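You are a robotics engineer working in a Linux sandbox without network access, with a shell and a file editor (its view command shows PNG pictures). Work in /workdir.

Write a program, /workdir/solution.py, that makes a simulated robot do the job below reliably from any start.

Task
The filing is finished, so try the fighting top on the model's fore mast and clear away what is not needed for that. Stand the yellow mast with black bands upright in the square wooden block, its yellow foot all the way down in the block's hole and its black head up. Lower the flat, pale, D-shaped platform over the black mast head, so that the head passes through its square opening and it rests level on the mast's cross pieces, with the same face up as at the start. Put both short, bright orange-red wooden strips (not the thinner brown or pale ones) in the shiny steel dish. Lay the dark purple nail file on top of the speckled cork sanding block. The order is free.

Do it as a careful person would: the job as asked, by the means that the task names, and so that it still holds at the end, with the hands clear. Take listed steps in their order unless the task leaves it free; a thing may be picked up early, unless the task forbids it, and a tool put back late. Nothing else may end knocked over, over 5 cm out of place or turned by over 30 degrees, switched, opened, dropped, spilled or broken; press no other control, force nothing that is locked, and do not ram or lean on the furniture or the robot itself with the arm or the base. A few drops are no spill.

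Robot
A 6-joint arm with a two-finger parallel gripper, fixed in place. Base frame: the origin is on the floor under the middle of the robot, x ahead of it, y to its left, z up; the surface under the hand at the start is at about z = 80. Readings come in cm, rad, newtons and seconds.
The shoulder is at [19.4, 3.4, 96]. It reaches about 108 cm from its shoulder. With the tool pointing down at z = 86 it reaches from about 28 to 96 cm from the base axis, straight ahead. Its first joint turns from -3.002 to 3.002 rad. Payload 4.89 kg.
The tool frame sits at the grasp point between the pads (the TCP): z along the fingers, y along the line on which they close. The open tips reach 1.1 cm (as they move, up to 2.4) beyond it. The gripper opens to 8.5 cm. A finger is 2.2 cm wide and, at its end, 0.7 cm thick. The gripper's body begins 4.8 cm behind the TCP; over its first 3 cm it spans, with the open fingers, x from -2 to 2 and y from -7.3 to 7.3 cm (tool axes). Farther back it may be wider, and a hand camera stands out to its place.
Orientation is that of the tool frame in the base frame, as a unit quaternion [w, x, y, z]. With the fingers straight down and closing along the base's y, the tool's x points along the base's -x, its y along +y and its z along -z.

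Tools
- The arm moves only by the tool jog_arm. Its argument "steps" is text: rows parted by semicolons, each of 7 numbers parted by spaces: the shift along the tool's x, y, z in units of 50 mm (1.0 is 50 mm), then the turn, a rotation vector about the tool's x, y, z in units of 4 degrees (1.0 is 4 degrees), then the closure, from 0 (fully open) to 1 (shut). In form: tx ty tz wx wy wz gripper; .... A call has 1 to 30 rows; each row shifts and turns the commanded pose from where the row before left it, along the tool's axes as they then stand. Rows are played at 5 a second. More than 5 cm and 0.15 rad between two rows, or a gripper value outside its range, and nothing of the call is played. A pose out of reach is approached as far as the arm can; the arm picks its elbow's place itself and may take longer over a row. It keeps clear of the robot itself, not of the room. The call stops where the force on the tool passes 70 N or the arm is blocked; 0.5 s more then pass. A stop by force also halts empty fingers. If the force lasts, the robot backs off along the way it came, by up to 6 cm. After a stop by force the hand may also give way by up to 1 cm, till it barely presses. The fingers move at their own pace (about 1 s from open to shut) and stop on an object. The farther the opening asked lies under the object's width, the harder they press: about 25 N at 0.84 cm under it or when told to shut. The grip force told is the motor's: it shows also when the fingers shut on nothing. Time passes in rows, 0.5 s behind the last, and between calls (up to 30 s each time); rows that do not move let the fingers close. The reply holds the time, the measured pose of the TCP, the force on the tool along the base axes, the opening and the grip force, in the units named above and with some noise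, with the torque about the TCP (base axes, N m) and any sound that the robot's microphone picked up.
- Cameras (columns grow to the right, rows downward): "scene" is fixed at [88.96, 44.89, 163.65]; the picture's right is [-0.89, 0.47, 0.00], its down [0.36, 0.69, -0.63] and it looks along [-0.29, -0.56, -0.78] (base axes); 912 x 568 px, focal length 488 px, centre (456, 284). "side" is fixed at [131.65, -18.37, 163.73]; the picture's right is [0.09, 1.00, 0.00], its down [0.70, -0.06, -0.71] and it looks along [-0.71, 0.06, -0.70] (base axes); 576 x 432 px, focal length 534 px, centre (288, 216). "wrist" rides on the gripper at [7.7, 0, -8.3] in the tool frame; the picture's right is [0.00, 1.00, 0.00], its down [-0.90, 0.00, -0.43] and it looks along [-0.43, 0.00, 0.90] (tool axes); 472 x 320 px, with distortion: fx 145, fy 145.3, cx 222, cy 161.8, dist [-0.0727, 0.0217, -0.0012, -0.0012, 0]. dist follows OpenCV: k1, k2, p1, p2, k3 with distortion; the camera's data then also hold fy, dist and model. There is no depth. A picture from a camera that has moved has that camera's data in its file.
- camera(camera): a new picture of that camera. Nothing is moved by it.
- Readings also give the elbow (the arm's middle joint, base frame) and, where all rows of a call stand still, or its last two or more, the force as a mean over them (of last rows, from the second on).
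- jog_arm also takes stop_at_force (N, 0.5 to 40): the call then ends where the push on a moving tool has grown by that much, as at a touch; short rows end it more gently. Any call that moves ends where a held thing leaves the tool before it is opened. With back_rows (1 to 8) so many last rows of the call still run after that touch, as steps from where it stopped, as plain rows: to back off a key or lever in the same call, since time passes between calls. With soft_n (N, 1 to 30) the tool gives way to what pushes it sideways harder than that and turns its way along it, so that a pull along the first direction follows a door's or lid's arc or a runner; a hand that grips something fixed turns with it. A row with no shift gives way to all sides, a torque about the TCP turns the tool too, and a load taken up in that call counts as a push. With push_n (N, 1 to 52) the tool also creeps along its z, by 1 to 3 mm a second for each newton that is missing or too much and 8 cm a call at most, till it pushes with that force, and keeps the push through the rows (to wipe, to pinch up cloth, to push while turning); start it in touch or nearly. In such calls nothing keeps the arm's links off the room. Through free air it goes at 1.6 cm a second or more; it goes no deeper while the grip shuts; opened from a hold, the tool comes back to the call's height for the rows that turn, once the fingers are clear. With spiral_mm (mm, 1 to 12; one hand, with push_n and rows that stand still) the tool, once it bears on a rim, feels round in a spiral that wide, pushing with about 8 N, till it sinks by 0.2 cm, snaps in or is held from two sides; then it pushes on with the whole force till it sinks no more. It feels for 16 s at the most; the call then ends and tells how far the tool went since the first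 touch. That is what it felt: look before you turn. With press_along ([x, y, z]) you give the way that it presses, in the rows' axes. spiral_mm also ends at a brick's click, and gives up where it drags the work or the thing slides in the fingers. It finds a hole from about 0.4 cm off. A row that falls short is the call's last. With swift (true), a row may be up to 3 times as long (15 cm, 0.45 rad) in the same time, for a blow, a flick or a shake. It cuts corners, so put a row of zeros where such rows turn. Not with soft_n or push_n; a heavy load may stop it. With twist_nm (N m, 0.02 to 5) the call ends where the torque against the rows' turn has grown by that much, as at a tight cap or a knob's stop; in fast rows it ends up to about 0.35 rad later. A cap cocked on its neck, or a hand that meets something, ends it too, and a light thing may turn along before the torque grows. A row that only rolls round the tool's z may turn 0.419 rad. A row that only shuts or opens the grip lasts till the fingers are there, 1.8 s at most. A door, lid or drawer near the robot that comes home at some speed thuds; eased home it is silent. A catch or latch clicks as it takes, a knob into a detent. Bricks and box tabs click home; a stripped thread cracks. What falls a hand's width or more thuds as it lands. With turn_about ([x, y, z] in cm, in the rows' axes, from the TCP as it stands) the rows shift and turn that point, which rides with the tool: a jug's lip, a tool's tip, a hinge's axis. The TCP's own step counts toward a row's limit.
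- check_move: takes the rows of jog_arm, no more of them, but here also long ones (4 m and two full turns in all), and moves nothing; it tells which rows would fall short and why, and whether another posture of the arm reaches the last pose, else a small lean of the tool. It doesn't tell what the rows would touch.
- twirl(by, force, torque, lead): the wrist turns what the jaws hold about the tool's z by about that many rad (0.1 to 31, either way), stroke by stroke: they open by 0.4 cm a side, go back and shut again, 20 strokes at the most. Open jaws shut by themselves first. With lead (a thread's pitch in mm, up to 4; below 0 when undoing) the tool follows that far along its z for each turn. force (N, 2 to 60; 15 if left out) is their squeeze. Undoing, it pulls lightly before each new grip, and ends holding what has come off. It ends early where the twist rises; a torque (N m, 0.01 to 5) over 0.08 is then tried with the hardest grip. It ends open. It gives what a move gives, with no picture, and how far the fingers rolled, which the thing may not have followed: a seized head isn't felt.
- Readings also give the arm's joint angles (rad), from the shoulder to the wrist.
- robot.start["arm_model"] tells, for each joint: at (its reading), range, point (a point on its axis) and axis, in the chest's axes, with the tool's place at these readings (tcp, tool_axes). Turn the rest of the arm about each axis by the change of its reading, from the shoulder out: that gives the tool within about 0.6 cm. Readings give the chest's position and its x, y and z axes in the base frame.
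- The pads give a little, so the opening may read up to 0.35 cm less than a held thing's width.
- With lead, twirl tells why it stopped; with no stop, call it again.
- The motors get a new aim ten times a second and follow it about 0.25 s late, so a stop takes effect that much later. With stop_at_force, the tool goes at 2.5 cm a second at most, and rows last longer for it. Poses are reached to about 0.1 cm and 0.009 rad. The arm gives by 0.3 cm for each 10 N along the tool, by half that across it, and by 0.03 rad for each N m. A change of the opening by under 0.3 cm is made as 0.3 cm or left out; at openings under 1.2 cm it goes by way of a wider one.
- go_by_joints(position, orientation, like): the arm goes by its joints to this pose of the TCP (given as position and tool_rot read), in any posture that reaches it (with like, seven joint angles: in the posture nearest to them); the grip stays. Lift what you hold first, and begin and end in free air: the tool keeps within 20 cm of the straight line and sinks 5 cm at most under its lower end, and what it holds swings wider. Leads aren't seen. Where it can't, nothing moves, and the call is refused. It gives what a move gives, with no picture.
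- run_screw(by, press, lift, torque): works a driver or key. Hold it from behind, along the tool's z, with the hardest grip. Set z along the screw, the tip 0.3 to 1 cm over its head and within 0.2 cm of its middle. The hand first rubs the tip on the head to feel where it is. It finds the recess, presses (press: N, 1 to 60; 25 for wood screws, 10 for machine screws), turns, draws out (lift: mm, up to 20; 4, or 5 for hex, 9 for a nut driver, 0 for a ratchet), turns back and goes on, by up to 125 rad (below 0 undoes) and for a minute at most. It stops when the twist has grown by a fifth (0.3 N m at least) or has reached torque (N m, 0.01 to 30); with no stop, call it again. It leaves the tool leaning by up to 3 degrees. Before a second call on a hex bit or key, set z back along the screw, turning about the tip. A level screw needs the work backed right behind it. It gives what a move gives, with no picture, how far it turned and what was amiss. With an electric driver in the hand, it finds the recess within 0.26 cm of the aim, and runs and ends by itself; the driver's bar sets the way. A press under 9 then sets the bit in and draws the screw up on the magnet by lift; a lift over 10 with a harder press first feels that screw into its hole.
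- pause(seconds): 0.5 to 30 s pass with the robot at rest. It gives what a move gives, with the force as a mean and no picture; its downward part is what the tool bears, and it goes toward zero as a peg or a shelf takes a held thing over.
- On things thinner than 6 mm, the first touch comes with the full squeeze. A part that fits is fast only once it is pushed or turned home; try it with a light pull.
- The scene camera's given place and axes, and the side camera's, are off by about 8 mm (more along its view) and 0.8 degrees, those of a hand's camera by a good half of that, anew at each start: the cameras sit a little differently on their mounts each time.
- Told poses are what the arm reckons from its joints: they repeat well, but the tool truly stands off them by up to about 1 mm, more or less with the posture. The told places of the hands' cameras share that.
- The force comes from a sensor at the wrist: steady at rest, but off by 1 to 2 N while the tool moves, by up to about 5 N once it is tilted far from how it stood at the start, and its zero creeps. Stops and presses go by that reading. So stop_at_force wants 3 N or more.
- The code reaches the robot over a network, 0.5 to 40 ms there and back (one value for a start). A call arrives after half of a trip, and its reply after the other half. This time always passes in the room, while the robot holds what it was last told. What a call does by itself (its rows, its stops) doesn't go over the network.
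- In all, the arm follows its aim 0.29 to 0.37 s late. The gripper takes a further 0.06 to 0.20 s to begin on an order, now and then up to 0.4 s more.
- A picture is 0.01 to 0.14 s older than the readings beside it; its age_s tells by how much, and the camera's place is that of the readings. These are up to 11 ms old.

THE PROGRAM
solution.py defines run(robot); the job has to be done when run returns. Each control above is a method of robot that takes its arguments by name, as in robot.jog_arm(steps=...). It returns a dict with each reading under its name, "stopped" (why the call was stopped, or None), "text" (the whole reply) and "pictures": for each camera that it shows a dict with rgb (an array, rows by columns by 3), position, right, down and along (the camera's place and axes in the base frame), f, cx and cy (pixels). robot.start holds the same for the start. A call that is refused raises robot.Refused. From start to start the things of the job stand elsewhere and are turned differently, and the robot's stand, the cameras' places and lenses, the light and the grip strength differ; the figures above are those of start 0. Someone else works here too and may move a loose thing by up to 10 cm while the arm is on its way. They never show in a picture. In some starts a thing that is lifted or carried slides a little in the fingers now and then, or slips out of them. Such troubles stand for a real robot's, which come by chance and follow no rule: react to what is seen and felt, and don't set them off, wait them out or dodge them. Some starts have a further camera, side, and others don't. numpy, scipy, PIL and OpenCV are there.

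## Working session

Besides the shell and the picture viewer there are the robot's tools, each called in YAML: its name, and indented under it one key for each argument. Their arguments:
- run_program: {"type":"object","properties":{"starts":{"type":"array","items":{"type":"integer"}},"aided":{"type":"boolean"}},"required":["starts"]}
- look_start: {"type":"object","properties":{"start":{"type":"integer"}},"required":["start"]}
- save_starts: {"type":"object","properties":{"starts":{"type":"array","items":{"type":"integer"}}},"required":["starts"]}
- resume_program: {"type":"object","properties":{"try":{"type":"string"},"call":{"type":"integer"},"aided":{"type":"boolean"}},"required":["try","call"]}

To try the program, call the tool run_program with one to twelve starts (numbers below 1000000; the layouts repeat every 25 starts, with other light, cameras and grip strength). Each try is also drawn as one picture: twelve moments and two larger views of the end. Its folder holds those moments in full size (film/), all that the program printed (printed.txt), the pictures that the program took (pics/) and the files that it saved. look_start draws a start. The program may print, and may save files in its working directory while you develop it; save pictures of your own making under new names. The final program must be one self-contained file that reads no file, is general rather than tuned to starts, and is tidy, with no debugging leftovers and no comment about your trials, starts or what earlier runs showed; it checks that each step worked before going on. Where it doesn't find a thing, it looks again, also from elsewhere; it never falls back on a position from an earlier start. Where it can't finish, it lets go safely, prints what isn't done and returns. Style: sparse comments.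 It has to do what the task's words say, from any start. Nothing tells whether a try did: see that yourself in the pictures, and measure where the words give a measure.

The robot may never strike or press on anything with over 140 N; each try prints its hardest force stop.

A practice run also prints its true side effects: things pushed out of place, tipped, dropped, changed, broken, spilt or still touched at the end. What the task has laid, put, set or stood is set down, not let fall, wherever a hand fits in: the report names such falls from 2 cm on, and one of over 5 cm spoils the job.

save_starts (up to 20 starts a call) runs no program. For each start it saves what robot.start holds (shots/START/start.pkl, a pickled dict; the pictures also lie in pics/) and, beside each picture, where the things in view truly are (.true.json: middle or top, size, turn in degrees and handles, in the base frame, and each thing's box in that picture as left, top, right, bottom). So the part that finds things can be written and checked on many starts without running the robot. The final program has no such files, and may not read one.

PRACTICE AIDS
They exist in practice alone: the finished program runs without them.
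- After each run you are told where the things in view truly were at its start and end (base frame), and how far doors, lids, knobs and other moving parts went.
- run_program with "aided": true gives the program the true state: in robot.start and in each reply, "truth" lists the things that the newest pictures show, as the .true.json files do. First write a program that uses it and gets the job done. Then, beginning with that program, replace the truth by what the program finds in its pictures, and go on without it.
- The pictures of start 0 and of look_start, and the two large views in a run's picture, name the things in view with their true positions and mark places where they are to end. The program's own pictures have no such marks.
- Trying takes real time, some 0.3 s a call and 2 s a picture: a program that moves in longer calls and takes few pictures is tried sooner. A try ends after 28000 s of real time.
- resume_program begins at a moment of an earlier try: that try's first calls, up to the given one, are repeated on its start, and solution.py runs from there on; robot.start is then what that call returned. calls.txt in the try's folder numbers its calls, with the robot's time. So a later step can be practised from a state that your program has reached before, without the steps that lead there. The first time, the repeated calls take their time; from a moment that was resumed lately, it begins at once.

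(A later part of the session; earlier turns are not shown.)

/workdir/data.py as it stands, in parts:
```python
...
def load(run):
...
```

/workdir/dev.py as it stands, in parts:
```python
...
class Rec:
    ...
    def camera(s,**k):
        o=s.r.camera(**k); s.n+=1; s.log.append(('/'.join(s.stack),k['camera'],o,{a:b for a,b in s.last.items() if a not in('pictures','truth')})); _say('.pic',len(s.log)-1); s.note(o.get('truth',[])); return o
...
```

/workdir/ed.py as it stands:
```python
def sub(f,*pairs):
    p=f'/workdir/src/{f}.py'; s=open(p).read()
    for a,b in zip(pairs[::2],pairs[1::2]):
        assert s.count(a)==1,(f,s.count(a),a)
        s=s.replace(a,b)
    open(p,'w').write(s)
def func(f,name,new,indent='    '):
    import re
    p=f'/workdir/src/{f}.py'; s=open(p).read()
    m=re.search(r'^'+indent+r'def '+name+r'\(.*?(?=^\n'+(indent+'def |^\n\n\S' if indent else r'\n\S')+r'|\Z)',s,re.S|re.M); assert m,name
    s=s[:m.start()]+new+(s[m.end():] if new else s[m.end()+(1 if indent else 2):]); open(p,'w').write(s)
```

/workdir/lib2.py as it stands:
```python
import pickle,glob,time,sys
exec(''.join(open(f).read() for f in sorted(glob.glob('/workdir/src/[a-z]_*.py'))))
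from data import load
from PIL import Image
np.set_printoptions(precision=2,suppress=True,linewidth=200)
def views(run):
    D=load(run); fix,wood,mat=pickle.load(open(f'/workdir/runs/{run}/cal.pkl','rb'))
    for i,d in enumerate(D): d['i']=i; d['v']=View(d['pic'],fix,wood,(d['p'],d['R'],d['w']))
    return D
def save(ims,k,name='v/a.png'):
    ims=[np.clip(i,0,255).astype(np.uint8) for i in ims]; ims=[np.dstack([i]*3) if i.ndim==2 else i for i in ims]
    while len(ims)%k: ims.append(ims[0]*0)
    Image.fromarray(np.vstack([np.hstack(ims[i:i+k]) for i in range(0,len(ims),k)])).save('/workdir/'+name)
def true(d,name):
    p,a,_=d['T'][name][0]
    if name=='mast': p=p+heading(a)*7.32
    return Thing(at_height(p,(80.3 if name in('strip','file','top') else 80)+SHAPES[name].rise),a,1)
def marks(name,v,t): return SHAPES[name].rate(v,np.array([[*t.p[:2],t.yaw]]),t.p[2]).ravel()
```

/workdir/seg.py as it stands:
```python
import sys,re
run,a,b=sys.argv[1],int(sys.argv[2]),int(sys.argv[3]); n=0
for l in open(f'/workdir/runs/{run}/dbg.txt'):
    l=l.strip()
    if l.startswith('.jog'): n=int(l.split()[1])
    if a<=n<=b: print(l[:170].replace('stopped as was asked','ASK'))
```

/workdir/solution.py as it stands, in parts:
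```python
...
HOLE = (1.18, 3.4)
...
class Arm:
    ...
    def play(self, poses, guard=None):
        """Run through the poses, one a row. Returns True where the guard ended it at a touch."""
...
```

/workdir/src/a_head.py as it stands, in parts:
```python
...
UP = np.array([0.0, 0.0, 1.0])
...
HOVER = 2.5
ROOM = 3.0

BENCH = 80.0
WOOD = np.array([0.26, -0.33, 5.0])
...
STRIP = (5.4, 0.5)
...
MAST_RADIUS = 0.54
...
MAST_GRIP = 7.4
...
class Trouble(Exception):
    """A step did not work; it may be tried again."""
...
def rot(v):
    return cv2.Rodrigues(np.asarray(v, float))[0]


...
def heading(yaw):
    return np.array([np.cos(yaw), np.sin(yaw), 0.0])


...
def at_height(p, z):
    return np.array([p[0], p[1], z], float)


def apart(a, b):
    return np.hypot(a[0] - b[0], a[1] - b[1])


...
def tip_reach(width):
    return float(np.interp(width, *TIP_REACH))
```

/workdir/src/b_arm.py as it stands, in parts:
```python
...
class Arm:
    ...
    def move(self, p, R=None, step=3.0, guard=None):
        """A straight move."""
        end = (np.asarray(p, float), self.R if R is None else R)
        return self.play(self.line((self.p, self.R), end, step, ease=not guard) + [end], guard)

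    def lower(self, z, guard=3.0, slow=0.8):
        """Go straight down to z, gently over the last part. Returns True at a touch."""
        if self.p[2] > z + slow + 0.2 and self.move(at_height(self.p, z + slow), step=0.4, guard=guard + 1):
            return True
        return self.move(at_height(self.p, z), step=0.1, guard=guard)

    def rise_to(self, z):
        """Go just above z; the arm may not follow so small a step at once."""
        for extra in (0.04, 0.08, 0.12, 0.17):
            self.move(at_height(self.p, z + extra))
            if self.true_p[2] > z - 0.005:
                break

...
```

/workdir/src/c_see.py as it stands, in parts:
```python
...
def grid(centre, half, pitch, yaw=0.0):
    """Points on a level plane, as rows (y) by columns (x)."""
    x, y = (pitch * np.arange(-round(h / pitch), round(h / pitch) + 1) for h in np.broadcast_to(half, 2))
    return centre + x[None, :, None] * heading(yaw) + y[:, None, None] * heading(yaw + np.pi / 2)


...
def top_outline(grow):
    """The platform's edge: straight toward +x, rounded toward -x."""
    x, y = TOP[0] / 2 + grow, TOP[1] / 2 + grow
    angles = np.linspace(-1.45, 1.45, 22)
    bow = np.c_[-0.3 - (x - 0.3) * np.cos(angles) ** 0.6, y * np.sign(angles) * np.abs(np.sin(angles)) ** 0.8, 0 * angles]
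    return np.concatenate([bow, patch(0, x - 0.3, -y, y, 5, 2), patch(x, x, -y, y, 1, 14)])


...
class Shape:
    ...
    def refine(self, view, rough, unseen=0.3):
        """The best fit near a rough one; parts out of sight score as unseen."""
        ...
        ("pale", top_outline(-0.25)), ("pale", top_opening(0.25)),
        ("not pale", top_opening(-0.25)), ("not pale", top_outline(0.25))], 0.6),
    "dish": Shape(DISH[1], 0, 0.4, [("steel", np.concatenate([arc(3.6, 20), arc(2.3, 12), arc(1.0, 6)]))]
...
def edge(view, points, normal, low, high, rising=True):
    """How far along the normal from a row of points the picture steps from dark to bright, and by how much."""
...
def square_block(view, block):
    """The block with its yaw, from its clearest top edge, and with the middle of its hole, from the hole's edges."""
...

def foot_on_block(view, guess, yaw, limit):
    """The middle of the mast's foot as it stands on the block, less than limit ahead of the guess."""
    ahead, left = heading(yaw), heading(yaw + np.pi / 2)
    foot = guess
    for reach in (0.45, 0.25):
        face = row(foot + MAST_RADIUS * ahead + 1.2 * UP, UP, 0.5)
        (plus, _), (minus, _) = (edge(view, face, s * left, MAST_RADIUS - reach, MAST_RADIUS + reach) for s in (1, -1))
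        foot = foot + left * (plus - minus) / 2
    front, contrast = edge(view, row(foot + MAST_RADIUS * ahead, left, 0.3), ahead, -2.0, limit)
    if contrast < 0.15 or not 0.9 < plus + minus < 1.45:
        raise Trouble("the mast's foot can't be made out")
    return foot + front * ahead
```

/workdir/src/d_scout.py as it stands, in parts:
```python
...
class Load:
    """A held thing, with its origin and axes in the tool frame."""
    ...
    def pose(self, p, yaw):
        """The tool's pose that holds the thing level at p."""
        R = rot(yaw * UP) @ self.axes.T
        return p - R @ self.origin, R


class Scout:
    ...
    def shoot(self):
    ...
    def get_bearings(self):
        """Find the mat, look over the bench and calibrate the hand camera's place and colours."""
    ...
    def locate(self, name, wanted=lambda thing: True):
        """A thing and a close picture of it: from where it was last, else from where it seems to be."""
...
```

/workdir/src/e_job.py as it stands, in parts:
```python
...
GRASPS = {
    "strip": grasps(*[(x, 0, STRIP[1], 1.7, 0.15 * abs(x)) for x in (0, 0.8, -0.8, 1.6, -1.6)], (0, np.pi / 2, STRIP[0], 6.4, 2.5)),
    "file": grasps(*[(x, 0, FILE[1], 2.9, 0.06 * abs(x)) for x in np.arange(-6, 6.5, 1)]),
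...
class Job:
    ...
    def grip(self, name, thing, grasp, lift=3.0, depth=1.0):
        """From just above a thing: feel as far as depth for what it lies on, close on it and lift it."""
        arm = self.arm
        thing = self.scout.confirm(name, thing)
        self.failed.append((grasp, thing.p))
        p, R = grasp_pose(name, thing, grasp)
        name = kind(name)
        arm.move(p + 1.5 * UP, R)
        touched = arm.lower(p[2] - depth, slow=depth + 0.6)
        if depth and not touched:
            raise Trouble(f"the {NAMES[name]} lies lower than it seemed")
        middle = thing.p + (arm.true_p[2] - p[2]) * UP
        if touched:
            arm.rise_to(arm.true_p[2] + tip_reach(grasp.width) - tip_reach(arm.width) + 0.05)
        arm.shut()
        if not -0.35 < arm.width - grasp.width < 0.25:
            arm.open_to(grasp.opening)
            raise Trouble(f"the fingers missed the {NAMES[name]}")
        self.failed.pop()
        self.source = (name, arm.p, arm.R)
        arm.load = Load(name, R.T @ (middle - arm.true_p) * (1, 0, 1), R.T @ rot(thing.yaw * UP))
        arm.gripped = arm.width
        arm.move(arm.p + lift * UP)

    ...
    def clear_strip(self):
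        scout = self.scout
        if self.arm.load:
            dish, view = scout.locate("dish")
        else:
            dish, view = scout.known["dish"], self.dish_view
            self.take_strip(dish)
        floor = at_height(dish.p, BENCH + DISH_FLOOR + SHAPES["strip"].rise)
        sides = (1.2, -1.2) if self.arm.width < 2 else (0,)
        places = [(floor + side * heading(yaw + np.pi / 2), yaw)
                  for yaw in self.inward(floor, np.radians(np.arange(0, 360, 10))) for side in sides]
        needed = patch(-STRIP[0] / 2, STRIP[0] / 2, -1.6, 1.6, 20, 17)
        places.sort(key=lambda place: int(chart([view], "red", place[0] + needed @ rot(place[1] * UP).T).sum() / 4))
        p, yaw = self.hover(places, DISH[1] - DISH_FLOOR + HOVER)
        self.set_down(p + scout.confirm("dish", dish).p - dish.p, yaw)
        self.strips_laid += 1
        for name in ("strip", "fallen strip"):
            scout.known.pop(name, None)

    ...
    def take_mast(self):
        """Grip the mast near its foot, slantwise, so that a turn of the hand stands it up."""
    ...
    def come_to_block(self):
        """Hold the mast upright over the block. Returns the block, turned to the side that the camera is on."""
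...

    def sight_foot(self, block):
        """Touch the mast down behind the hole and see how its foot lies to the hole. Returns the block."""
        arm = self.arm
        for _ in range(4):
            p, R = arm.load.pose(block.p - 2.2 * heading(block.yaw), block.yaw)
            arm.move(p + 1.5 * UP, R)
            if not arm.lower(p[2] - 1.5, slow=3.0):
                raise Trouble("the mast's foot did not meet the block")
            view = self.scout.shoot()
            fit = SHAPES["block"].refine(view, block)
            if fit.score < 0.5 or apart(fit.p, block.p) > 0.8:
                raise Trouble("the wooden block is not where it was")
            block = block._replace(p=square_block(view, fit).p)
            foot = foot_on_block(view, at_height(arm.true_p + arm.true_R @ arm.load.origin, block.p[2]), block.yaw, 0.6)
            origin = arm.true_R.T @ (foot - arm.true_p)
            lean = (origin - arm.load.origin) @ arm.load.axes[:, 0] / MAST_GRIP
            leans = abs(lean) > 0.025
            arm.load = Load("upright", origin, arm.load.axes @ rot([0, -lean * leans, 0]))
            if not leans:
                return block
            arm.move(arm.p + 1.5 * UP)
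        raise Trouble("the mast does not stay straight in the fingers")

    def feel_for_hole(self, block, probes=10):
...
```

View /workdir/v/a.png

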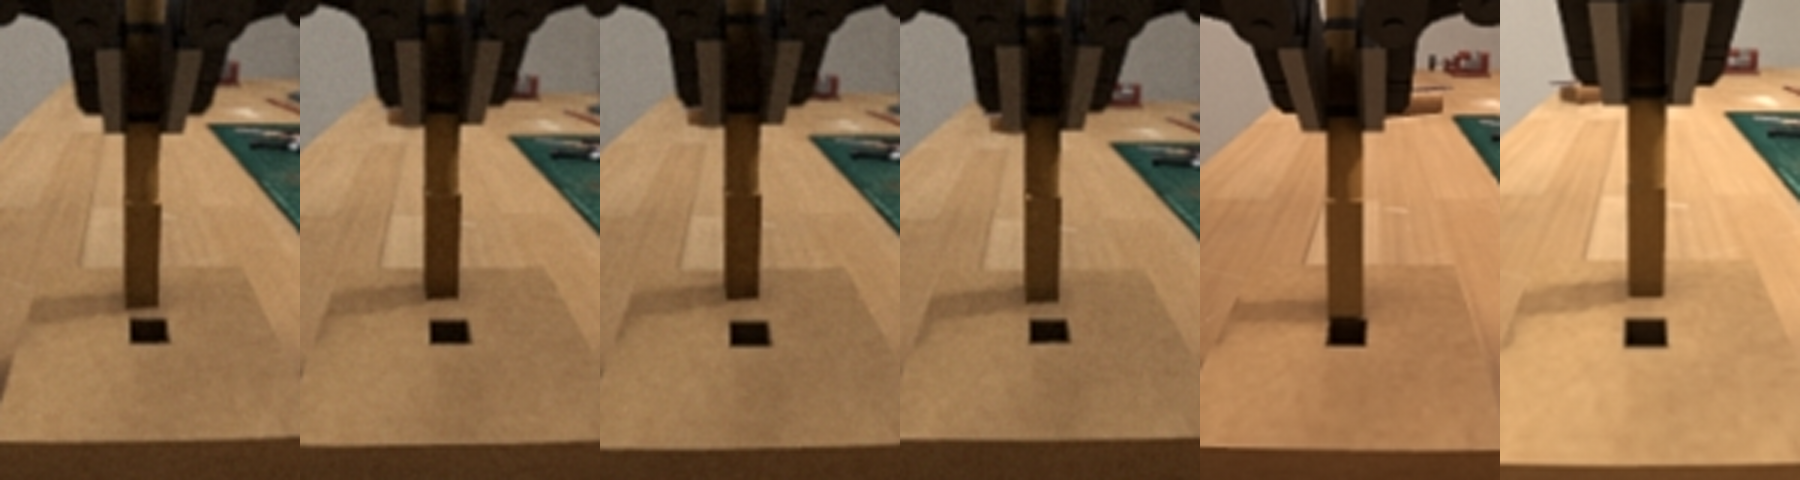

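```bash
cd /workdir && cat > t26.py <<'E'
from lib2 import *
ims=[]
for run in ['011_start9','011_start2','011_start7','011_start6']:
    D=views(run)
    ds=[d for d in D if 'take_mast' in d['tag'] and 'look' not in d['tag'] and 'pick' not in d['tag']]
    print(run,[(d['i'],d['tag'][-12:],d['T']['mast'][0]) for d in ds[:3]])
    d=ds[0]
    print([t for t in d['truth'] if 'mast' in t['name']])
    ims.append(cv2.resize(d['v'].rgb,None,fx=2,fy=2,interpolation=cv2.INTER_CUBIC))
save(ims,2)
E
python3 -W ignore t26.py | cut -c1-900
```

```text
011_start9 [(54, 'inspect mast', (array([61.7,  2.3, 81.8]), np.float64(0.7853981633974483), 85)), (106, 'inspect mast', (array([62.9,  3.3, 81.8]), np.float64(0.8028514559173916), 85)), (157, 'inspect mast', (array([72.5, -4.9, 82. ]), np.float64(-1.7453292519943295), 85))]
[{'name': 'fore mast', 'centre': [61.7, 2.3, 81.8], 'size': [5.0, 6.4, 29.5], 'yaw': 45.0, 'tilt': 85, 'foot_top_z': [78.1, 85.5]}, {'name': 'mast block socket', 'top': [42.4, -21.2, 80.8], 'size': [1.2, 1.2], 'yaw': -135.0}, {'name': 'mast crosstrees', 'top': [55.0, -4.4, 82.6], 'size': [6.0, 7.6], 'yaw': 45.0}]
011_start2 [(44, 'inspect mast', (array([61.7, -4.8, 81.8]), np.float64(0.7853981633974483), 85)), (66, 'inspect mast', (array([61.7, -4.8, 81.8]), np.float64(0.7853981633974483), 85)), (70, 'inspect mast', (array([61.4, -4.7, 81.8]), np.float64(0.767944870877505), 85))]
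[{'name': 'fore mast', 'centre': [61.7, -4.8, 81.8], 'size': [5.0, 6.4, 29.5], 'yaw': 45.0, 'tilt': 85, 'foot_top_z': [78.1, 85.5]}, {'name': 'mast block socket', 'top': [42.4, -28.3, 80.8], 'size': [1.2, 1.2], 'yaw': -135.0}, {'name': 'mast crosstrees', 'top': [55.0, -11.5, 82.6], 'size': [6.0, 7.6], 'yaw': 45.0}]
011_start7 [(44, 'inspect mast', (array([61.7, -4.8, 81.8]), np.float64(0.7853981633974483), 85))]
[{'name': 'fore mast', 'centre': [61.7, -4.8, 81.8], 'size': [5.0, 6.4, 29.5], 'yaw': 45.0, 'tilt': 85, 'foot_top_z': [78.1, 85.5]}, {'name': 'mast block socket', 'top': [42.4, -28.3, 80.8], 'size': [1.2, 1.2], 'yaw': -135.0}, {'name': 'mast crosstrees', 'top': [55.0, -11.5, 82.6], 'size': [6.0, 7.6], 'yaw': 45.0}]
011_start6 [(49, 'inspect mast', (array([58.1, -1.3, 81.8]), np.float64(0.7853981633974483), 85))]
[{'name': 'fore mast', 'centre': [58.1, -1.3, 81.8], 'size': [5.0, 6.4, 29.5], 'yaw': 45.0, 'tilt': 85, 'foot_top_z': [78.1, 85.5]}, {'name': 'mast block socket', 'top': [38.9, -24.7, 80.8], 'size': [1.2, 1.2], 'yaw': -135.0}, {'name': 'mast crosstrees', 'top': [51.4, -7.9, 82.6], 'size': [6.0, 7.6], 'yaw': 45.0}]
```

View /workdir/v/a.png

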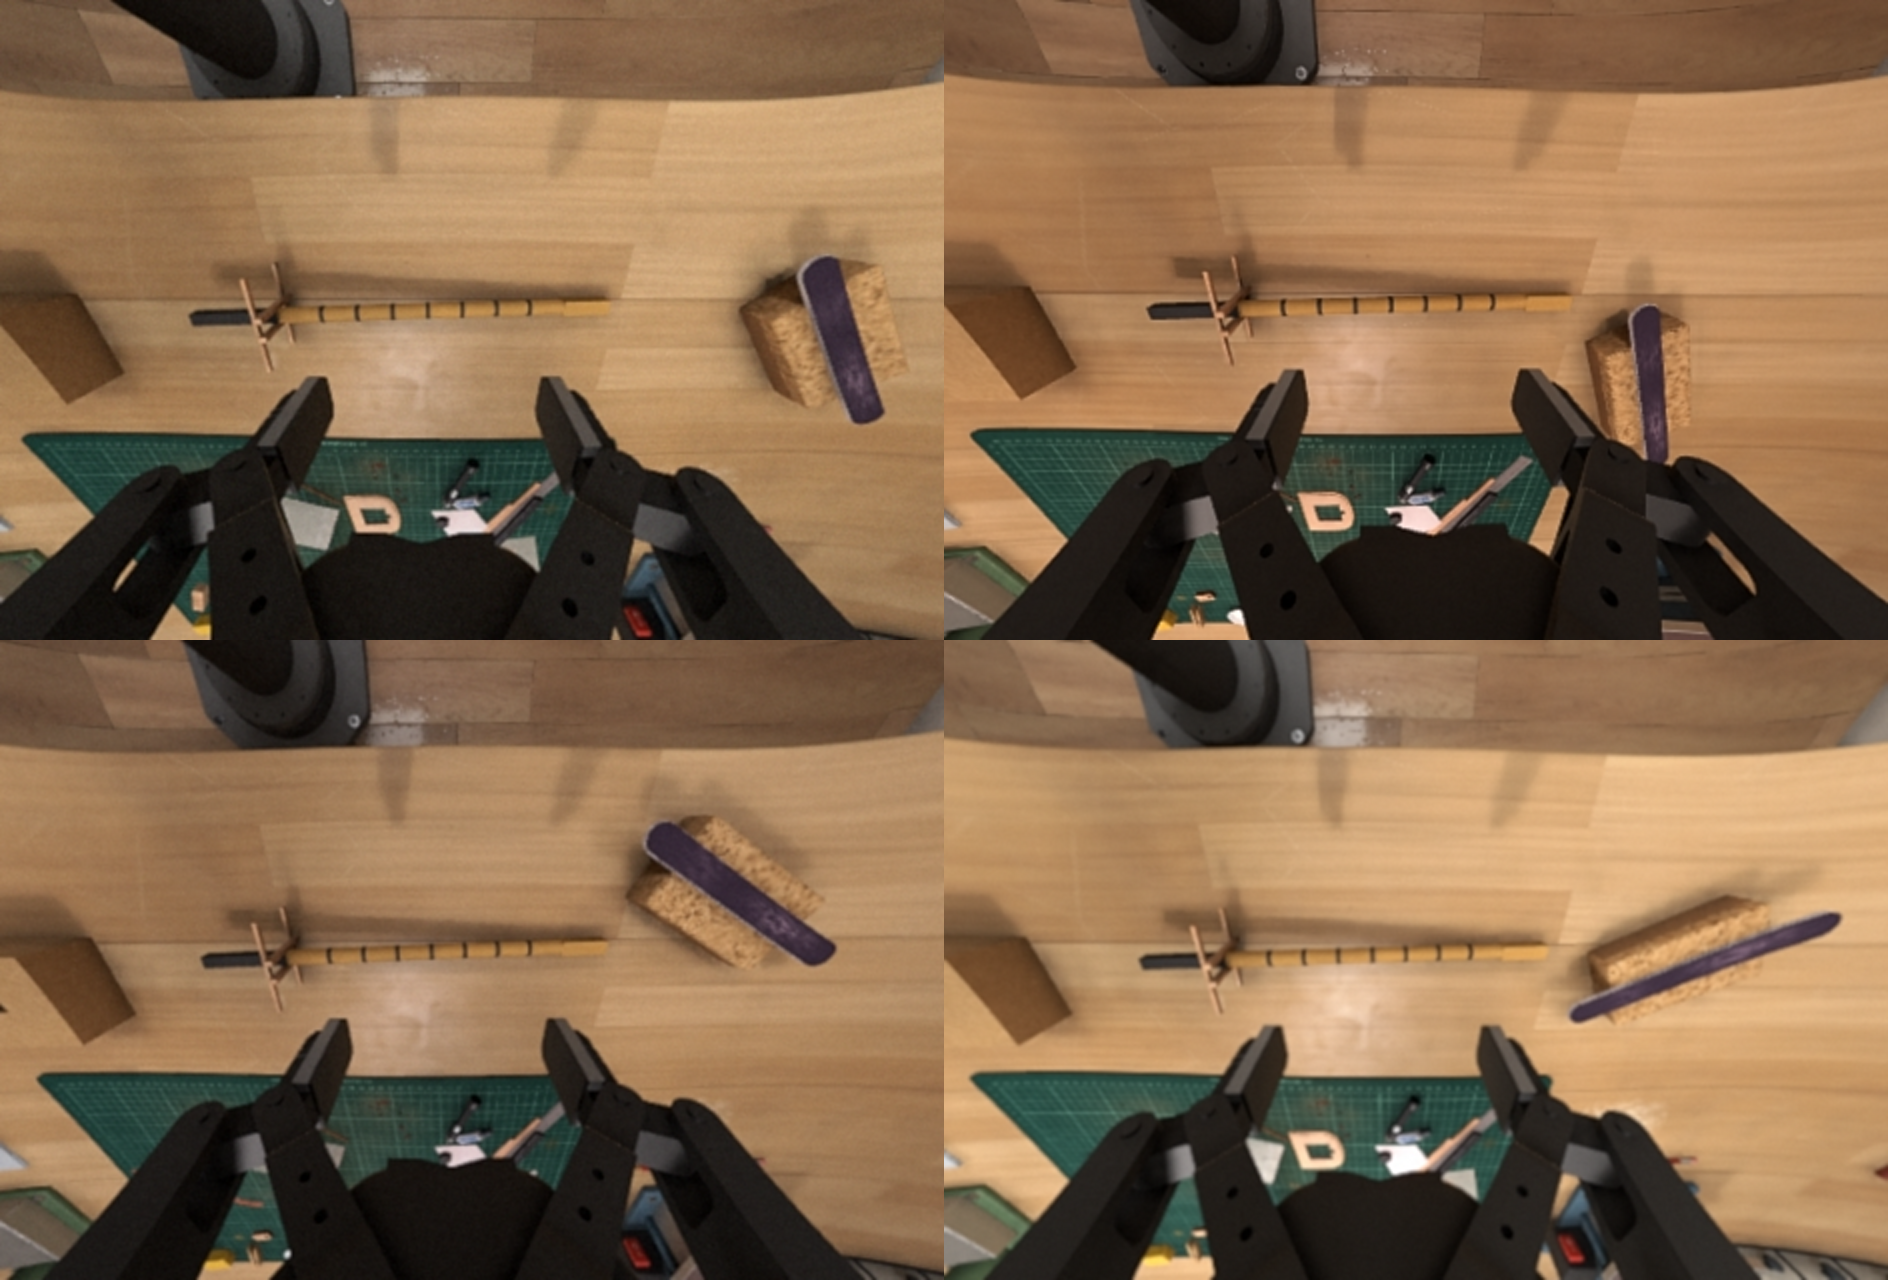

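```bash
cd /workdir && python3 seg.py 011_start9 211 236; echo; grep -n "take_mast" runs/011_start9/dbg.txt runs/011_start7/dbg.txt runs/011_start2/dbg.txt runs/011_start6/dbg.txt; for r in runs/0{08,09,10,11}*; do echo $r $(grep "~held mast" $r/dbg.txt | head -2 | sed 's/~held mast err//' | tr -d '\n') $(grep -c Dropped $r/dbg.txt); done
```

```text
.jog 212 10  t 383.9 [63.08, 3.9, 92.05] F [-0.1, -0.8, 0.8] w 8.51
.pic 54
= inspect mast ([66.88  7.62 81.17] 45.2 s0.92 ERR [0.1 0.1] 0.2, )
> pick mast #213 t384
= choose_grasp mast Grasp[0.   0.   0.7  1.08 3.4  0.  ]
.jog 214 1  t 385.6 [63.08, 3.89, 92.04] F [-0.3, -0.6, 0.4] w 3.44
.jog 215 20  t 390.4 [66.37, 7.15, 84.89] F [0.0, -1.3, 0.5] w 3.44
> grip mast #215 t390
.pic 55
= confirm mast [66.91  7.58 81.17] 45.1 s0.88 ERR [0.1  0.05] 0.1
.jog 217 2  t 391.5 [66.34, 7.16, 83.87] F [-0.4, -0.9, 0.7] w 3.44
.jog 218 4 4.0 t 393.0 [66.36, 7.16, 82.92] F [-0.1, -1.1, 0.7] w 3.44
.jog 219 17 3.0 t 395.3 [66.38, 7.15, 82.45] F [-0.2, -1.2, 1.3] w 3.44 stopped in row 9: the force on the tool changed by as much as was aske
.jog 220 2  t 396.4 [66.36, 7.14, 82.65] F [-0.3, -1.0, 0.1] w 3.44
.jog 221 2  t 398.1 [66.37, 7.14, 82.66] F [-0.6, -1.0, 0.2] w 1.07
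.jog 222 2  t 399.2 [66.37, 7.15, 85.6] F [-0.1, -1.3, -0.1] w 1.07
.jog 223 30  t 406.1 [45.4, -17.5, 96.23] F [-0.1, -1.0, -0.2] w 1.07
.jog 224 5  t 407.8 [42.74, -20.65, 96.31] F [-0.4, -1.0, 0.3] w 1.07
.pic 56
~held mast err [-0.47 -0.07  0.11] tilt 3 yaw -131.0
= come_to_block  [ 42.26 -21.29  84.2 ] 225.0 s0.97 ERR [ 0.17 -0.03] -0.0
.jog 226 2  t 409.0 [42.7, -20.63, 93.86] F [-0.3, -1.1, 0.3] w 1.07
.jog 227 30 3.0 t 413.4 [42.68, -20.73, 92.23] F [-0.2, -0.7, 0.9] w 1.07 stopped in row 19: the force on the tool changed by as much as was ask
.pic 57
~held mast err [-0.53 -0.04  0.2 ] tilt 3 yaw -131.0
= foot_on_block  [ 43.37 -19.96  84.2 ]
.jog 229 2  t 414.6 [42.71, -20.65, 93.77] F [-0.1, -1.1, -0.4] w 1.07
.jog 230 2  t 415.7 [42.79, -20.69, 93.64] F [-0.6, -1.1, -0.4] w 1.07
.jog 231 30 3.0 t 419.9 [42.81, -20.62, 92.12] F [0.0, -1.2, 1.1] w 1.07 stopped in row 18: the force on the tool changed by as much as was ask
.pic 58
= foot_on_block  [ 43.73 -19.64  84.2 ]
= sight_foot  [ 42.26 -21.33  84.2 ] 225.0 s0.97 ERR [ 0.19 -0.01] -0.0
> feel_for_hole  #232 t420
.jog 233 2  t 421.1 [42.8, -20.64, 92.42] F [-0.3, -1.0, -0.1] w 1.07
.jog 234 2  t 422.2 [41.3, -22.33, 92.44] F [0.1, -0.8, 0.0] w 1.07
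.jog 235 9 3.0 t 423.9 [41.31, -22.35, 92.12] F [0.0, -0.6, 1.2] w 1.07 stopped in row 6: the force on the tool changed by as much as was aske
.jog 236 2  t 425.0 [41.32, -22.34, 92.44] F [-0.1, -1.1, 0.4] w 1.07

runs/011_start9/dbg.txt:343: > take_mast  #211 t380
runs/011_start9/dbg.txt:866: > take_mast  #604 t953
runs/011_start9/dbg.txt:1382: > take_mast  #990 t1513
runs/011_start7/dbg.txt:311: > take_mast  #192 t346
runs/011_start2/dbg.txt:297: > take_mast  #185 t344
runs/011_start2/dbg.txt:438: > take_mast  #264 t481
runs/011_start2/dbg.txt:468: > take_mast  #282 t513
runs/011_start6/dbg.txt:368: > take_mast  #228 t414
runs/008_start2
runs/008_start3
runs/008_start4
runs/008_start5
runs/008_start6
runs/009_start0 [-0.24 0.01 -0.23] tilt 0 yaw -135.0 [-0.35 0.02 -0.18] tilt 0 yaw -135.0 0
runs/010_start1 [-0.1 -0.04 -0.1 ] tilt 0 yaw -135.0 [-0.14 -0.04 -0.11] tilt 0 yaw -135.0 0
runs/010_start2 [ 0.16 0.06 -0.59] tilt 2 yaw -45.0 [ 0.15 -0. -0.58] tilt 2 yaw -45.0 3
runs/010_start3 3
runs/010_start4 [-0.21 -0.01 -0.11] tilt 0 yaw -135.0 [-0.2 -0.02 -0.13] tilt 0 yaw -135.0 0
runs/010_start5 [-0.18 0.01 -0.06] tilt 0 yaw -135.0 [-0.19 0.03 -0.11] tilt 0 yaw -135.0 1
runs/010_start6 [-1.07 0. 1.03] tilt 10 yaw -135.0 [-1.07 0.04 1.04] tilt 10 yaw -135.0 3
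runs/011_start2 [-1.06 0.02 1.07] tilt 10 yaw -134.0 [-1.09 -0.07 1.07] tilt 10 yaw -134.0 3
runs/011_start3 [-0.19 -0.02 -0.07] tilt 1 yaw -135.0 [-0.23 -0.01 -0.06] tilt 0 yaw -135.0 0
runs/011_start4 [-0.14 -0. -0.07] tilt 0 yaw -135.0 [-0.17 0.01 -0.07] tilt 0 yaw -135.0 0
runs/011_start5 [-0.16 0.02 -0.08] tilt 0 yaw -136.0 [-0.26 0.03 -0.09] tilt 0 yaw -135.0 0
runs/011_start6 [-0.1 0.02 -0.01] tilt 0 yaw -135.0 [-0.17 -0.01 0.02] tilt 0 yaw -135.0 1
runs/011_start7 [-0.29 0.07 -0.03] tilt 1 yaw -135.0 [-0.3 0.02 -0.03] tilt 1 yaw -135.0 1
runs/011_start8 [-0.05 -0.04 0.09] tilt 0 yaw -135.0 [-0.08 0.07 -0.01] tilt 0 yaw -135.0 0
runs/011_start9 [-0.47 -0.07 0.11] tilt 3 yaw -131.0 [-0.53 -0.04 0.2 ] tilt 3 yaw -131.0 5grep: runs/008_start2/dbg.txt: No such file or directory
grep: runs/008_start2/dbg.txt: No such file or directory
grep: runs/008_start3/dbg.txt: No such file or directory
grep: runs/008_start3/dbg.txt: No such file or directory
grep: runs/008_start4/dbg.txt: No such file or directory
grep: runs/008_start4/dbg.txt: No such file or directory
grep: runs/008_start5/dbg.txt: No such file or directory
grep: runs/008_start5/dbg.txt: No such file or directory
grep: runs/008_start6/dbg.txt: No such file or directory
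grep: runs/008_start6/dbg.txt: No such file or directory
```

```bash
cd /workdir && sed -n '866,905p;1382,1420p' runs/011_start9/dbg.txt | cut -c1-150 | grep -v "^ *\.pic"; echo; grep "~held mast" runs/011_start6/dbg.txt; grep -n "mast\|!!" runs/011_start6/dbg.txt | cut -c1-140 | tail -20
```

```text
 > take_mast  #604 t953
   .jog 605 10  t 956.0 [62.88, 3.77, 92.15] F [0.0, -0.5, 0.8] w 8.51 
  = inspect mast ([68.1   8.75 81.17] 405.8 s0.90 ERR [0.21 0.05] -0.2, )
  > pick mast #606 t956
   = choose_grasp mast Grasp[0.   0.   0.7  1.08 3.4  0.  ]
   .jog 607 1  t 957.7 [62.88, 3.77, 92.14] F [-0.2, -0.6, 0.6] w 3.37 
   .jog 608 20  t 962.4 [67.54, 8.37, 84.94] F [0.0, -1.5, 0.4] w 3.37 
   > grip mast #608 t962
    = confirm mast [67.95  8.52 81.17] 405.7 s0.89 ERR [-0.06 -0.  ] -0.3
    .jog 610 2  t 963.6 [67.44, 8.09, 83.9] F [0.1, -1.1, 0.6] w 3.37 
    .jog 611 4 4.0 t 965.1 [67.45, 8.05, 83.1] F [-0.4, -0.8, 0.6] w 3.37 
    .jog 612 17 3.0 t 967.5 [67.47, 8.15, 82.46] F [0.2, -0.7, 1.0] w 3.37 stopped in row 10: the force on the tool changed by as much as was ask
    .jog 613 2  t 968.6 [67.46, 8.15, 82.66] F [0.0, -1.3, 0.3] w 3.37 
    .jog 614 2  t 970.4 [67.47, 8.15, 82.67] F [0.0, -1.3, 0.5] w 1.07 
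    .jog 615 2  t 971.5 [67.44, 8.15, 85.65] F [0.0, -1.4, -0.1] w 1.07 
  .jog 616 30  t 978.3 [45.49, -17.27, 96.15] F [-0.2, -1.2, 0.1] w 1.07 
  .jog 617 5  t 980.0 [42.69, -20.54, 96.24] F [0.3, -0.9, 0.2] w 1.07 
  ~held mast err [-0.28 -0.01  0.23] tilt 3 yaw -130.0
 = come_to_block  [ 42.29 -21.27  84.2 ] 225.1 s0.97 ERR [ 0.13 -0.03] 0.1
  .jog 619 2  t 981.2 [42.63, -20.55, 93.76] F [-0.1, -1.3, 0.6] w 1.07 
  .jog 620 30 3.0 t 985.2 [42.61, -20.52, 92.3] F [0.1, -1.0, 1.2] w 1.07 stopped in row 17: the force on the tool changed by as much as was ask
  ~held mast err [-0.29 -0.01  0.18] tilt 3 yaw -130.0
  = foot_on_block  [ 43.34 -19.7   84.2 ]
  .jog 622 2  t 986.4 [42.61, -20.53, 93.83] F [-0.3, -1.1, -0.2] w 1.07 
  .jog 623 2  t 987.5 [42.65, -20.61, 93.77] F [-0.3, -0.8, -0.1] w 1.07 
  .jog 624 30 3.0 t 991.7 [42.68, -20.54, 92.26] F [-0.2, -1.1, 1.5] w 1.07 stopped in row 18: the force on the tool changed by as much as was ask
  = foot_on_block  [ 43.61 -19.59  84.2 ]
 = sight_foot  [ 42.27 -21.32  84.2 ] 225.1 s0.97 ERR [ 0.18 -0.01] 0.1
 > feel_for_hole  #625 t992
  .jog 626 2  t 992.9 [42.67, -20.53, 92.52] F [-0.1, -1.1, 0.1] w 1.07 
  .jog 627 2  t 994.0 [41.37, -22.22, 92.53] F [0.1, -0.8, 0.1] w 1.07 
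  .jog 628 9 3.0 t 995.8 [41.34, -22.25, 92.22] F [-0.5, -1.3, 0.5] w 1.07 stopped in row 6: the force on the tool changed by as much as was aske
  .jog 629 2  t 996.9 [41.34, -22.25, 92.54] F [-0.2, -0.9, -0.3] w 1.07 
  .jog 630 2  t 998.0 [41.43, -22.28, 92.52] F [-0.1, -1.1, 0.0] w 1.07 
  .jog 631 9 3.0 t 999.8 [41.4, -22.25, 92.23] F [0.1, -1.4, 0.7] w 1.07 stopped in row 6: the force on the tool changed by as much as was aske
 > take_mast  #990 t1513
   .jog 991 10  t 1515.8 [64.05, 4.83, 92.18] F [0.2, -0.4, 0.9] w 8.51 
   .jog 993 9  t 1518.5 [72.66, -3.46, 92.13] F [0.0, 0.0, 0.4] w 8.51 
  = inspect mast ([73.75  2.58 81.17] 80.5 s0.91 ERR [14.9  -0.07] 0.5, )
  > pick mast #994 t1518
   = choose_grasp mast Grasp[0.   0.   0.7  1.08 3.4  0.  ]
   .jog 995 1  t 1520.3 [72.66, -3.45, 92.13] F [0.1, 0.3, 0.6] w 3.37 
   .jog 996 20  t 1525.1 [73.45, 1.96, 84.97] F [0.0, 0.3, 0.9] w 3.37 
   > grip mast #996 t1525
    = confirm mast [73.78  2.57 81.17] 80.1 s0.90 ERR [14.9   0.02] 0.1
    .jog 998 2  t 1526.2 [73.44, 1.95, 83.98] F [-0.2, 0.3, 0.8] w 3.37 
    .jog 999 4 4.0 t 1527.7 [73.5, 1.94, 83.07] F [-0.2, 0.2, 0.7] w 3.37 
    .jog 1000 17 3.0 t 1530.1 [73.54, 1.94, 82.47] F [0.0, 0.4, 1.3] w 3.37 stopped in row 9: the force on the tool changed by as much as was aske
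    .jog 1001 2  t 1531.2 [73.52, 1.93, 82.68] F [0.0, 0.2, 0.6] w 3.37 
    .jog 1002 2  t 1533.0 [73.52, 1.93, 82.68] F [-0.1, 0.4, 0.5] w 1.07 
    .jog 1003 2  t 1534.1 [73.52, 1.95, 85.68] F [-0.2, -0.1, 0.1] w 1.07 
  .jog 1004 30  t 1540.9 [42.68, -20.59, 96.43] F [0.3, -0.5, 0.2] w 1.07 
  ~held mast err [-0.5  -0.03  0.03] tilt 3 yaw 49.0
 = come_to_block  [ 42.28 -21.27  84.2 ] 225.0 s0.97 ERR [ 0.14 -0.03] 0.0
  .jog 1006 2  t 1542.1 [42.65, -20.64, 94.02] F [0.1, -0.8, 0.4] w 1.07 
  .jog 1007 30 3.0 t 1546.9 [42.67, -20.71, 92.12] F [0.0, -0.5, 0.8] w 1.07 stopped in row 21: the force on the tool changed by as much as was ask
  ~held mast err [-0.53 -0.02  0.05] tilt 3 yaw 49.0
  = foot_on_block  [ 43.31 -20.03  84.2 ]
  .jog 1009 2  t 1548.0 [42.65, -20.69, 93.59] F [0.1, -0.7, -0.4] w 1.07 
  .jog 1010 2  t 1549.2 [42.62, -20.71, 93.54] F [-0.1, -0.6, -0.2] w 1.07 
  .jog 1011 30 3.0 t 1553.2 [42.64, -20.72, 91.99] F [0.0, -0.8, 1.6] w 1.07 stopped in row 17: the force on the tool changed by as much as was ask
  ~held mast err [ 0.03 -0.07 -0.19] tilt 1 yaw 49.0
  = foot_on_block  [ 43.61 -19.72  84.2 ]
 = sight_foot  [ 42.27 -21.29  84.2 ] 225.0 s0.97 ERR [ 0.15 -0.03] 0.0
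 > feel_for_hole  #1012 t1553
  .jog 1013 2  t 1554.4 [42.67, -20.72, 92.28] F [0.2, -0.5, 0.2] w 1.07 
  .jog 1014 2  t 1555.5 [41.31, -22.34, 92.3] F [0.2, -0.4, 0.5] w 1.07 
  .jog 1015 9 3.0 t 1557.3 [41.33, -22.32, 92.01] F [0.4, -0.4, 1.1] w 1.07 stopped in row 7: the force on the tool changed by as much as was aske

  ~held mast err [-0.1   0.02 -0.01] tilt 0 yaw -135.0
  ~held mast err [-0.17 -0.01  0.02] tilt 0 yaw -135.0
611:  !! grip Trouble the fingers missed the orange strip
635:  !! grip Trouble the fingers missed the orange strip
660:  !! grip Trouble the fingers missed the orange strip
684:  !! grip Trouble the fingers missed the orange strip
708:  !! grip Trouble the fingers missed the orange strip
732:  !! grip Trouble the fingers missed the orange strip
743: = top_on_mast  [ 38.91 -24.66 105.2 ] 225.4 s0.85
744:= mast_stands  True
749: = top_on_mast  [ 38.91 -24.66 105.2 ] 224.7 s0.85
774:  !! grip Trouble the fingers missed the orange strip
799:  !! grip Trouble the fingers missed the orange strip
823:  !! grip Trouble the arm met something (stopped in row 1: the force on the tool passed its limit at 1319 N (the readings are from after
863: !! inspect Blocked no room for the arm
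867:!! clear_strip Missing the orange strip was not found
879: !! inspect Blocked no room for the arm
896: !! inspect Blocked no room for the arm
900:!! clear_strip Missing the orange strip was not found
910: = top_on_mast  [ 38.9  -24.63 105.2 ] 225.4 s0.85
911:= mast_stands  True
916: = top_on_mast  [ 38.9  -24.66 105.2 ] 224.7 s0.78
```

```bash
cd /workdir && cat > p1.py <<'E'
from ed import *
func('b_arm','rise_to','')
sub('c_see','("not pale", top_outline(0.25))], 0.6)','("not pale", top_outline(0.25))], 0.66)')
func('c_see','foot_on_block','''def foot_on_block(view, guess, yaw, limit):
    """The middle of the mast's foot as it stands on the block, less than limit ahead of the guess."""
    ahead, left = heading(yaw), heading(yaw + np.pi / 2)
    foot = guess + ahead * edge(view, row(guess + MAST_RADIUS * ahead, left, 0.25), ahead, -2.6, limit)[0]
    for reach in (0.45, 0.25):
        face = row(foot + MAST_RADIUS * ahead + 1.2 * UP, UP, 0.5)
        (plus, _), (minus, _) = (edge(view, face, s * left, MAST_RADIUS - reach, MAST_RADIUS + reach) for s in (1, -1))
        foot = foot + left * (plus - minus) / 2
    front, contrast = edge(view, row(foot + MAST_RADIUS * ahead, left, 0.3), ahead, -0.3, 0.3)
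    if contrast < 0.15 or not 0.9 < plus + minus < 1.45:
        raise Trouble("the mast's foot can't be made out")
    return foot + front * ahead
''',indent='')
sub('e_job',', (0, np.pi / 2, STRIP[0], 6.4, 2.5)),','),',
'''            arm.rise_to(arm.true_p[2] + tip_reach(grasp.width) - tip_reach(arm.width) + 0.05)
''','''            arm.move(arm.p + (tip_reach(grasp.width) - tip_reach(arm.width) - PRELOAD) * UP)
''',
'''        sides = (1.2, -1.2) if self.arm.width < 2 else (0,)
''','','for side in sides]','for side in (1.2, -1.2)]')
sub('a_head','ROOM = 3.0\n','ROOM = 3.0\nPRELOAD = 0.12\n')
func('e_job','sight_foot','''    def sight_foot(self, block):
        """Touch the mast down beside and behind the hole, to set it straight and see where its foot is. Returns the block."""
        arm = self.arm
        for side, limit in ((np.pi / 2, 2.6), (np.pi, 0.6), (np.pi, 0.6), (np.pi, 0.6)):
            p, R = arm.load.pose(block.p + 2.2 * heading(block.yaw + side), block.yaw)
            arm.move(p + 1.5 * UP, R)
            if not arm.lower(p[2] - 1.5, slow=3.0):
                raise Trouble("the mast's foot did not meet the block")
            view = self.scout.shoot()
            fit = SHAPES["block"].refine(view, block)
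            if fit.score < 0.5 or apart(fit.p, block.p) > 0.8:
                raise Trouble("the wooden block is not where it was")
            block = block._replace(p=square_block(view, fit).p)
            foot = foot_on_block(view, at_height(arm.true_p + arm.true_R @ arm.load.origin, block.p[2]), block.yaw, limit)
            origin = arm.true_R.T @ (foot - arm.true_p)
            lean = (origin - arm.load.origin) @ arm.load.axes[:, 0] / MAST_GRIP
            leans = abs(lean) > 0.025
            arm.load = Load("upright", origin, arm.load.axes @ rot([0, -lean * leans, 0]))
            if side == np.pi and not leans:
                return block
            arm.move(arm.p + 1.5 * UP)
        raise Trouble("the mast does not stay straight in the fingers")
''')
E
python3 p1.py && for r in 009 010 011; do python3 notable.py $r | grep -o "^0.*probes [0-9]*"; done
```

```text
009_start0 END t 392.1 calls 232 cpu 23 cal 0.017 probes 2
010_start1 END t 315.1 calls 169 cpu 21 cal 0.010 probes 4
010_start2 END t 423.4 calls 218 cpu 29 cal 0.008 probes 2
010_start3 END t 57.4 calls 29 cpu 9 cal 0.008 probes 0
010_start4 END t 404.8 calls 224 cpu 22 cal 0.010 probes 2
010_start5 END t 574.5 calls 321 cpu 25 cal 0.012 probes 2
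010_start6 END t 671.5 calls 385 cpu 39 cal 0.008 probes 6
011_start2 END t 673.1 calls 369 cpu 26 cal 0.010 probes 1
011_start3 END t 624.9 calls 339 cpu 34 cal 0.012 probes 1
011_start4 END t 728.5 calls 392 cpu 34 cal 0.008 probes 5
011_start5 END t 792.9 calls 433 cpu 34 cal 0.012 probes 2
011_start6 END t 987.6 calls 562 cpu 33 cal 0.010 probes 4
011_start7 END t 768.5 calls 437 cpu 28 cal 0.013 probes 1
011_start8 END t 702.4 calls 368 cpu 33 cal 0.010 probes 1
011_start9 END t 1692.8 calls 1093 cpu 54 cal 0.008 probes 165/workdir/ed.py:10: SyntaxWarning: invalid escape sequence '\S'
  m=re.search(r'^'+indent+r'def '+name+r'\(.*?(?=^\n'+(indent+'def |^\n\n\S' if indent else r'\n\S')+r'|\Z)',s,re.S|re.M); assert m,name
```

```bash
cd /workdir && cat > exp2.py <<'E'

def feel(job, block, radius, twist, cycles, rows, probes=6):
    arm = job.arm
    axes = rot(block.yaw * UP)
    offsets = grid(np.zeros(3), 0.4, 0.01)
    belief = np.exp(-0.5 * ((offsets / (0.08, 0.06, 1)) ** 2).sum(-1))
    slack = HOLE[0] / 2 - MAST_RADIUS
    lag = at_height(arm.p + arm.R @ arm.load.origin - arm.true_p - arm.true_R @ arm.load.origin, 0)
    for k in range(probes):
        arm.move(arm.p + 0.4 * UP)
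        aim = offsets.reshape(-1, 3)[gaussian_filter(belief, 3.5+40*radius).argmax()]
        spot = block.p + axes @ aim + lag
        p, R = arm.load.pose(spot, block.yaw)
        arm.move(at_height(p, arm.p[2]), R)
        if not arm.lower(p[2] - 0.45):
            return f'{k}d'
        foot = arm.true_p + arm.true_R @ arm.load.origin
        lag = (lag + at_height(arm.p + arm.R @ arm.load.origin - foot, 0)) / 2
        rest = arm.p + arm.R @ arm.load.origin - PRELOAD * UP
        ts = np.linspace(0, 2*np.pi, rows)
        z0=arm.true_p[2]
        arm.play([arm.load.pose(rest + radius * (0<t<6.2) * heading(cycles * t), block.yaw + twist * np.sin(t)) for t in ts])
        print('   wriggle dz %.2f'%(arm.true_p[2]-z0), arm.force, file=OUT, flush=True)
        if not arm.lower(p[2] - 0.55):
            return f'{k}w'
        tried = np.all(np.abs(offsets - (foot - block.p) @ axes)[..., :2] < 0.9 * slack+0.6*radius, -1)
        belief *= 1 - 0.85 * gaussian_filter(tried.astype(float), 1)
    return 'X'

def run(robot):
    global OUT
    OUT=open('dbg.txt','w'); np.set_printoptions(precision=2,suppress=True)
    job=Job(robot); arm,scout=job.arm,job.scout
    scout.get_bearings()
    scout.known["block"] = square_block(*scout.locate("block")[::-1])
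    job.take_mast()
    rng=np.random.default_rng(int(abs(arm.p[0])*100))
    VAR={'twist':(0,0.11,0,20),'c.08':(0.08,0.11,5,30),'c.12':(0.12,0.11,7,60)}
    res={k:[] for k in VAR}
    for roll in (4.5,-4.5,0,7,-3):
        off=np.r_[rng.normal(0,0.05,2),0]
        for name,v in VAR.items():
            try:
                block=job.sight_foot(job.come_to_block())
                tr={t['name']:t for t in robot.camera(camera='wrist')['truth']}
                m,b=tr['fore mast'],tr['mast block socket']
                r=feel(job,block._replace(p=block.p+off,yaw=block.yaw+np.radians(roll)),*v)
                print(name,roll,off,r,'mast',m['tilt'],m['yaw'],'block',b['top'],b['yaw'],file=OUT,flush=True)
                res[name].append(r)
                arm.move(arm.p+2.5*UP,step=0.5)
            except Trouble as e:
                print(name,'TROUBLE',e,file=OUT,flush=True); res[name].append('!')
                if not arm.load: print(res); return
                arm.move(arm.p+2.5*UP,step=0.5)
    print(res)
E
cat src/[a-z]_*.py exp2.py > solution.py && python3 -m py_compile solution.py
```

```text
(no output)
```

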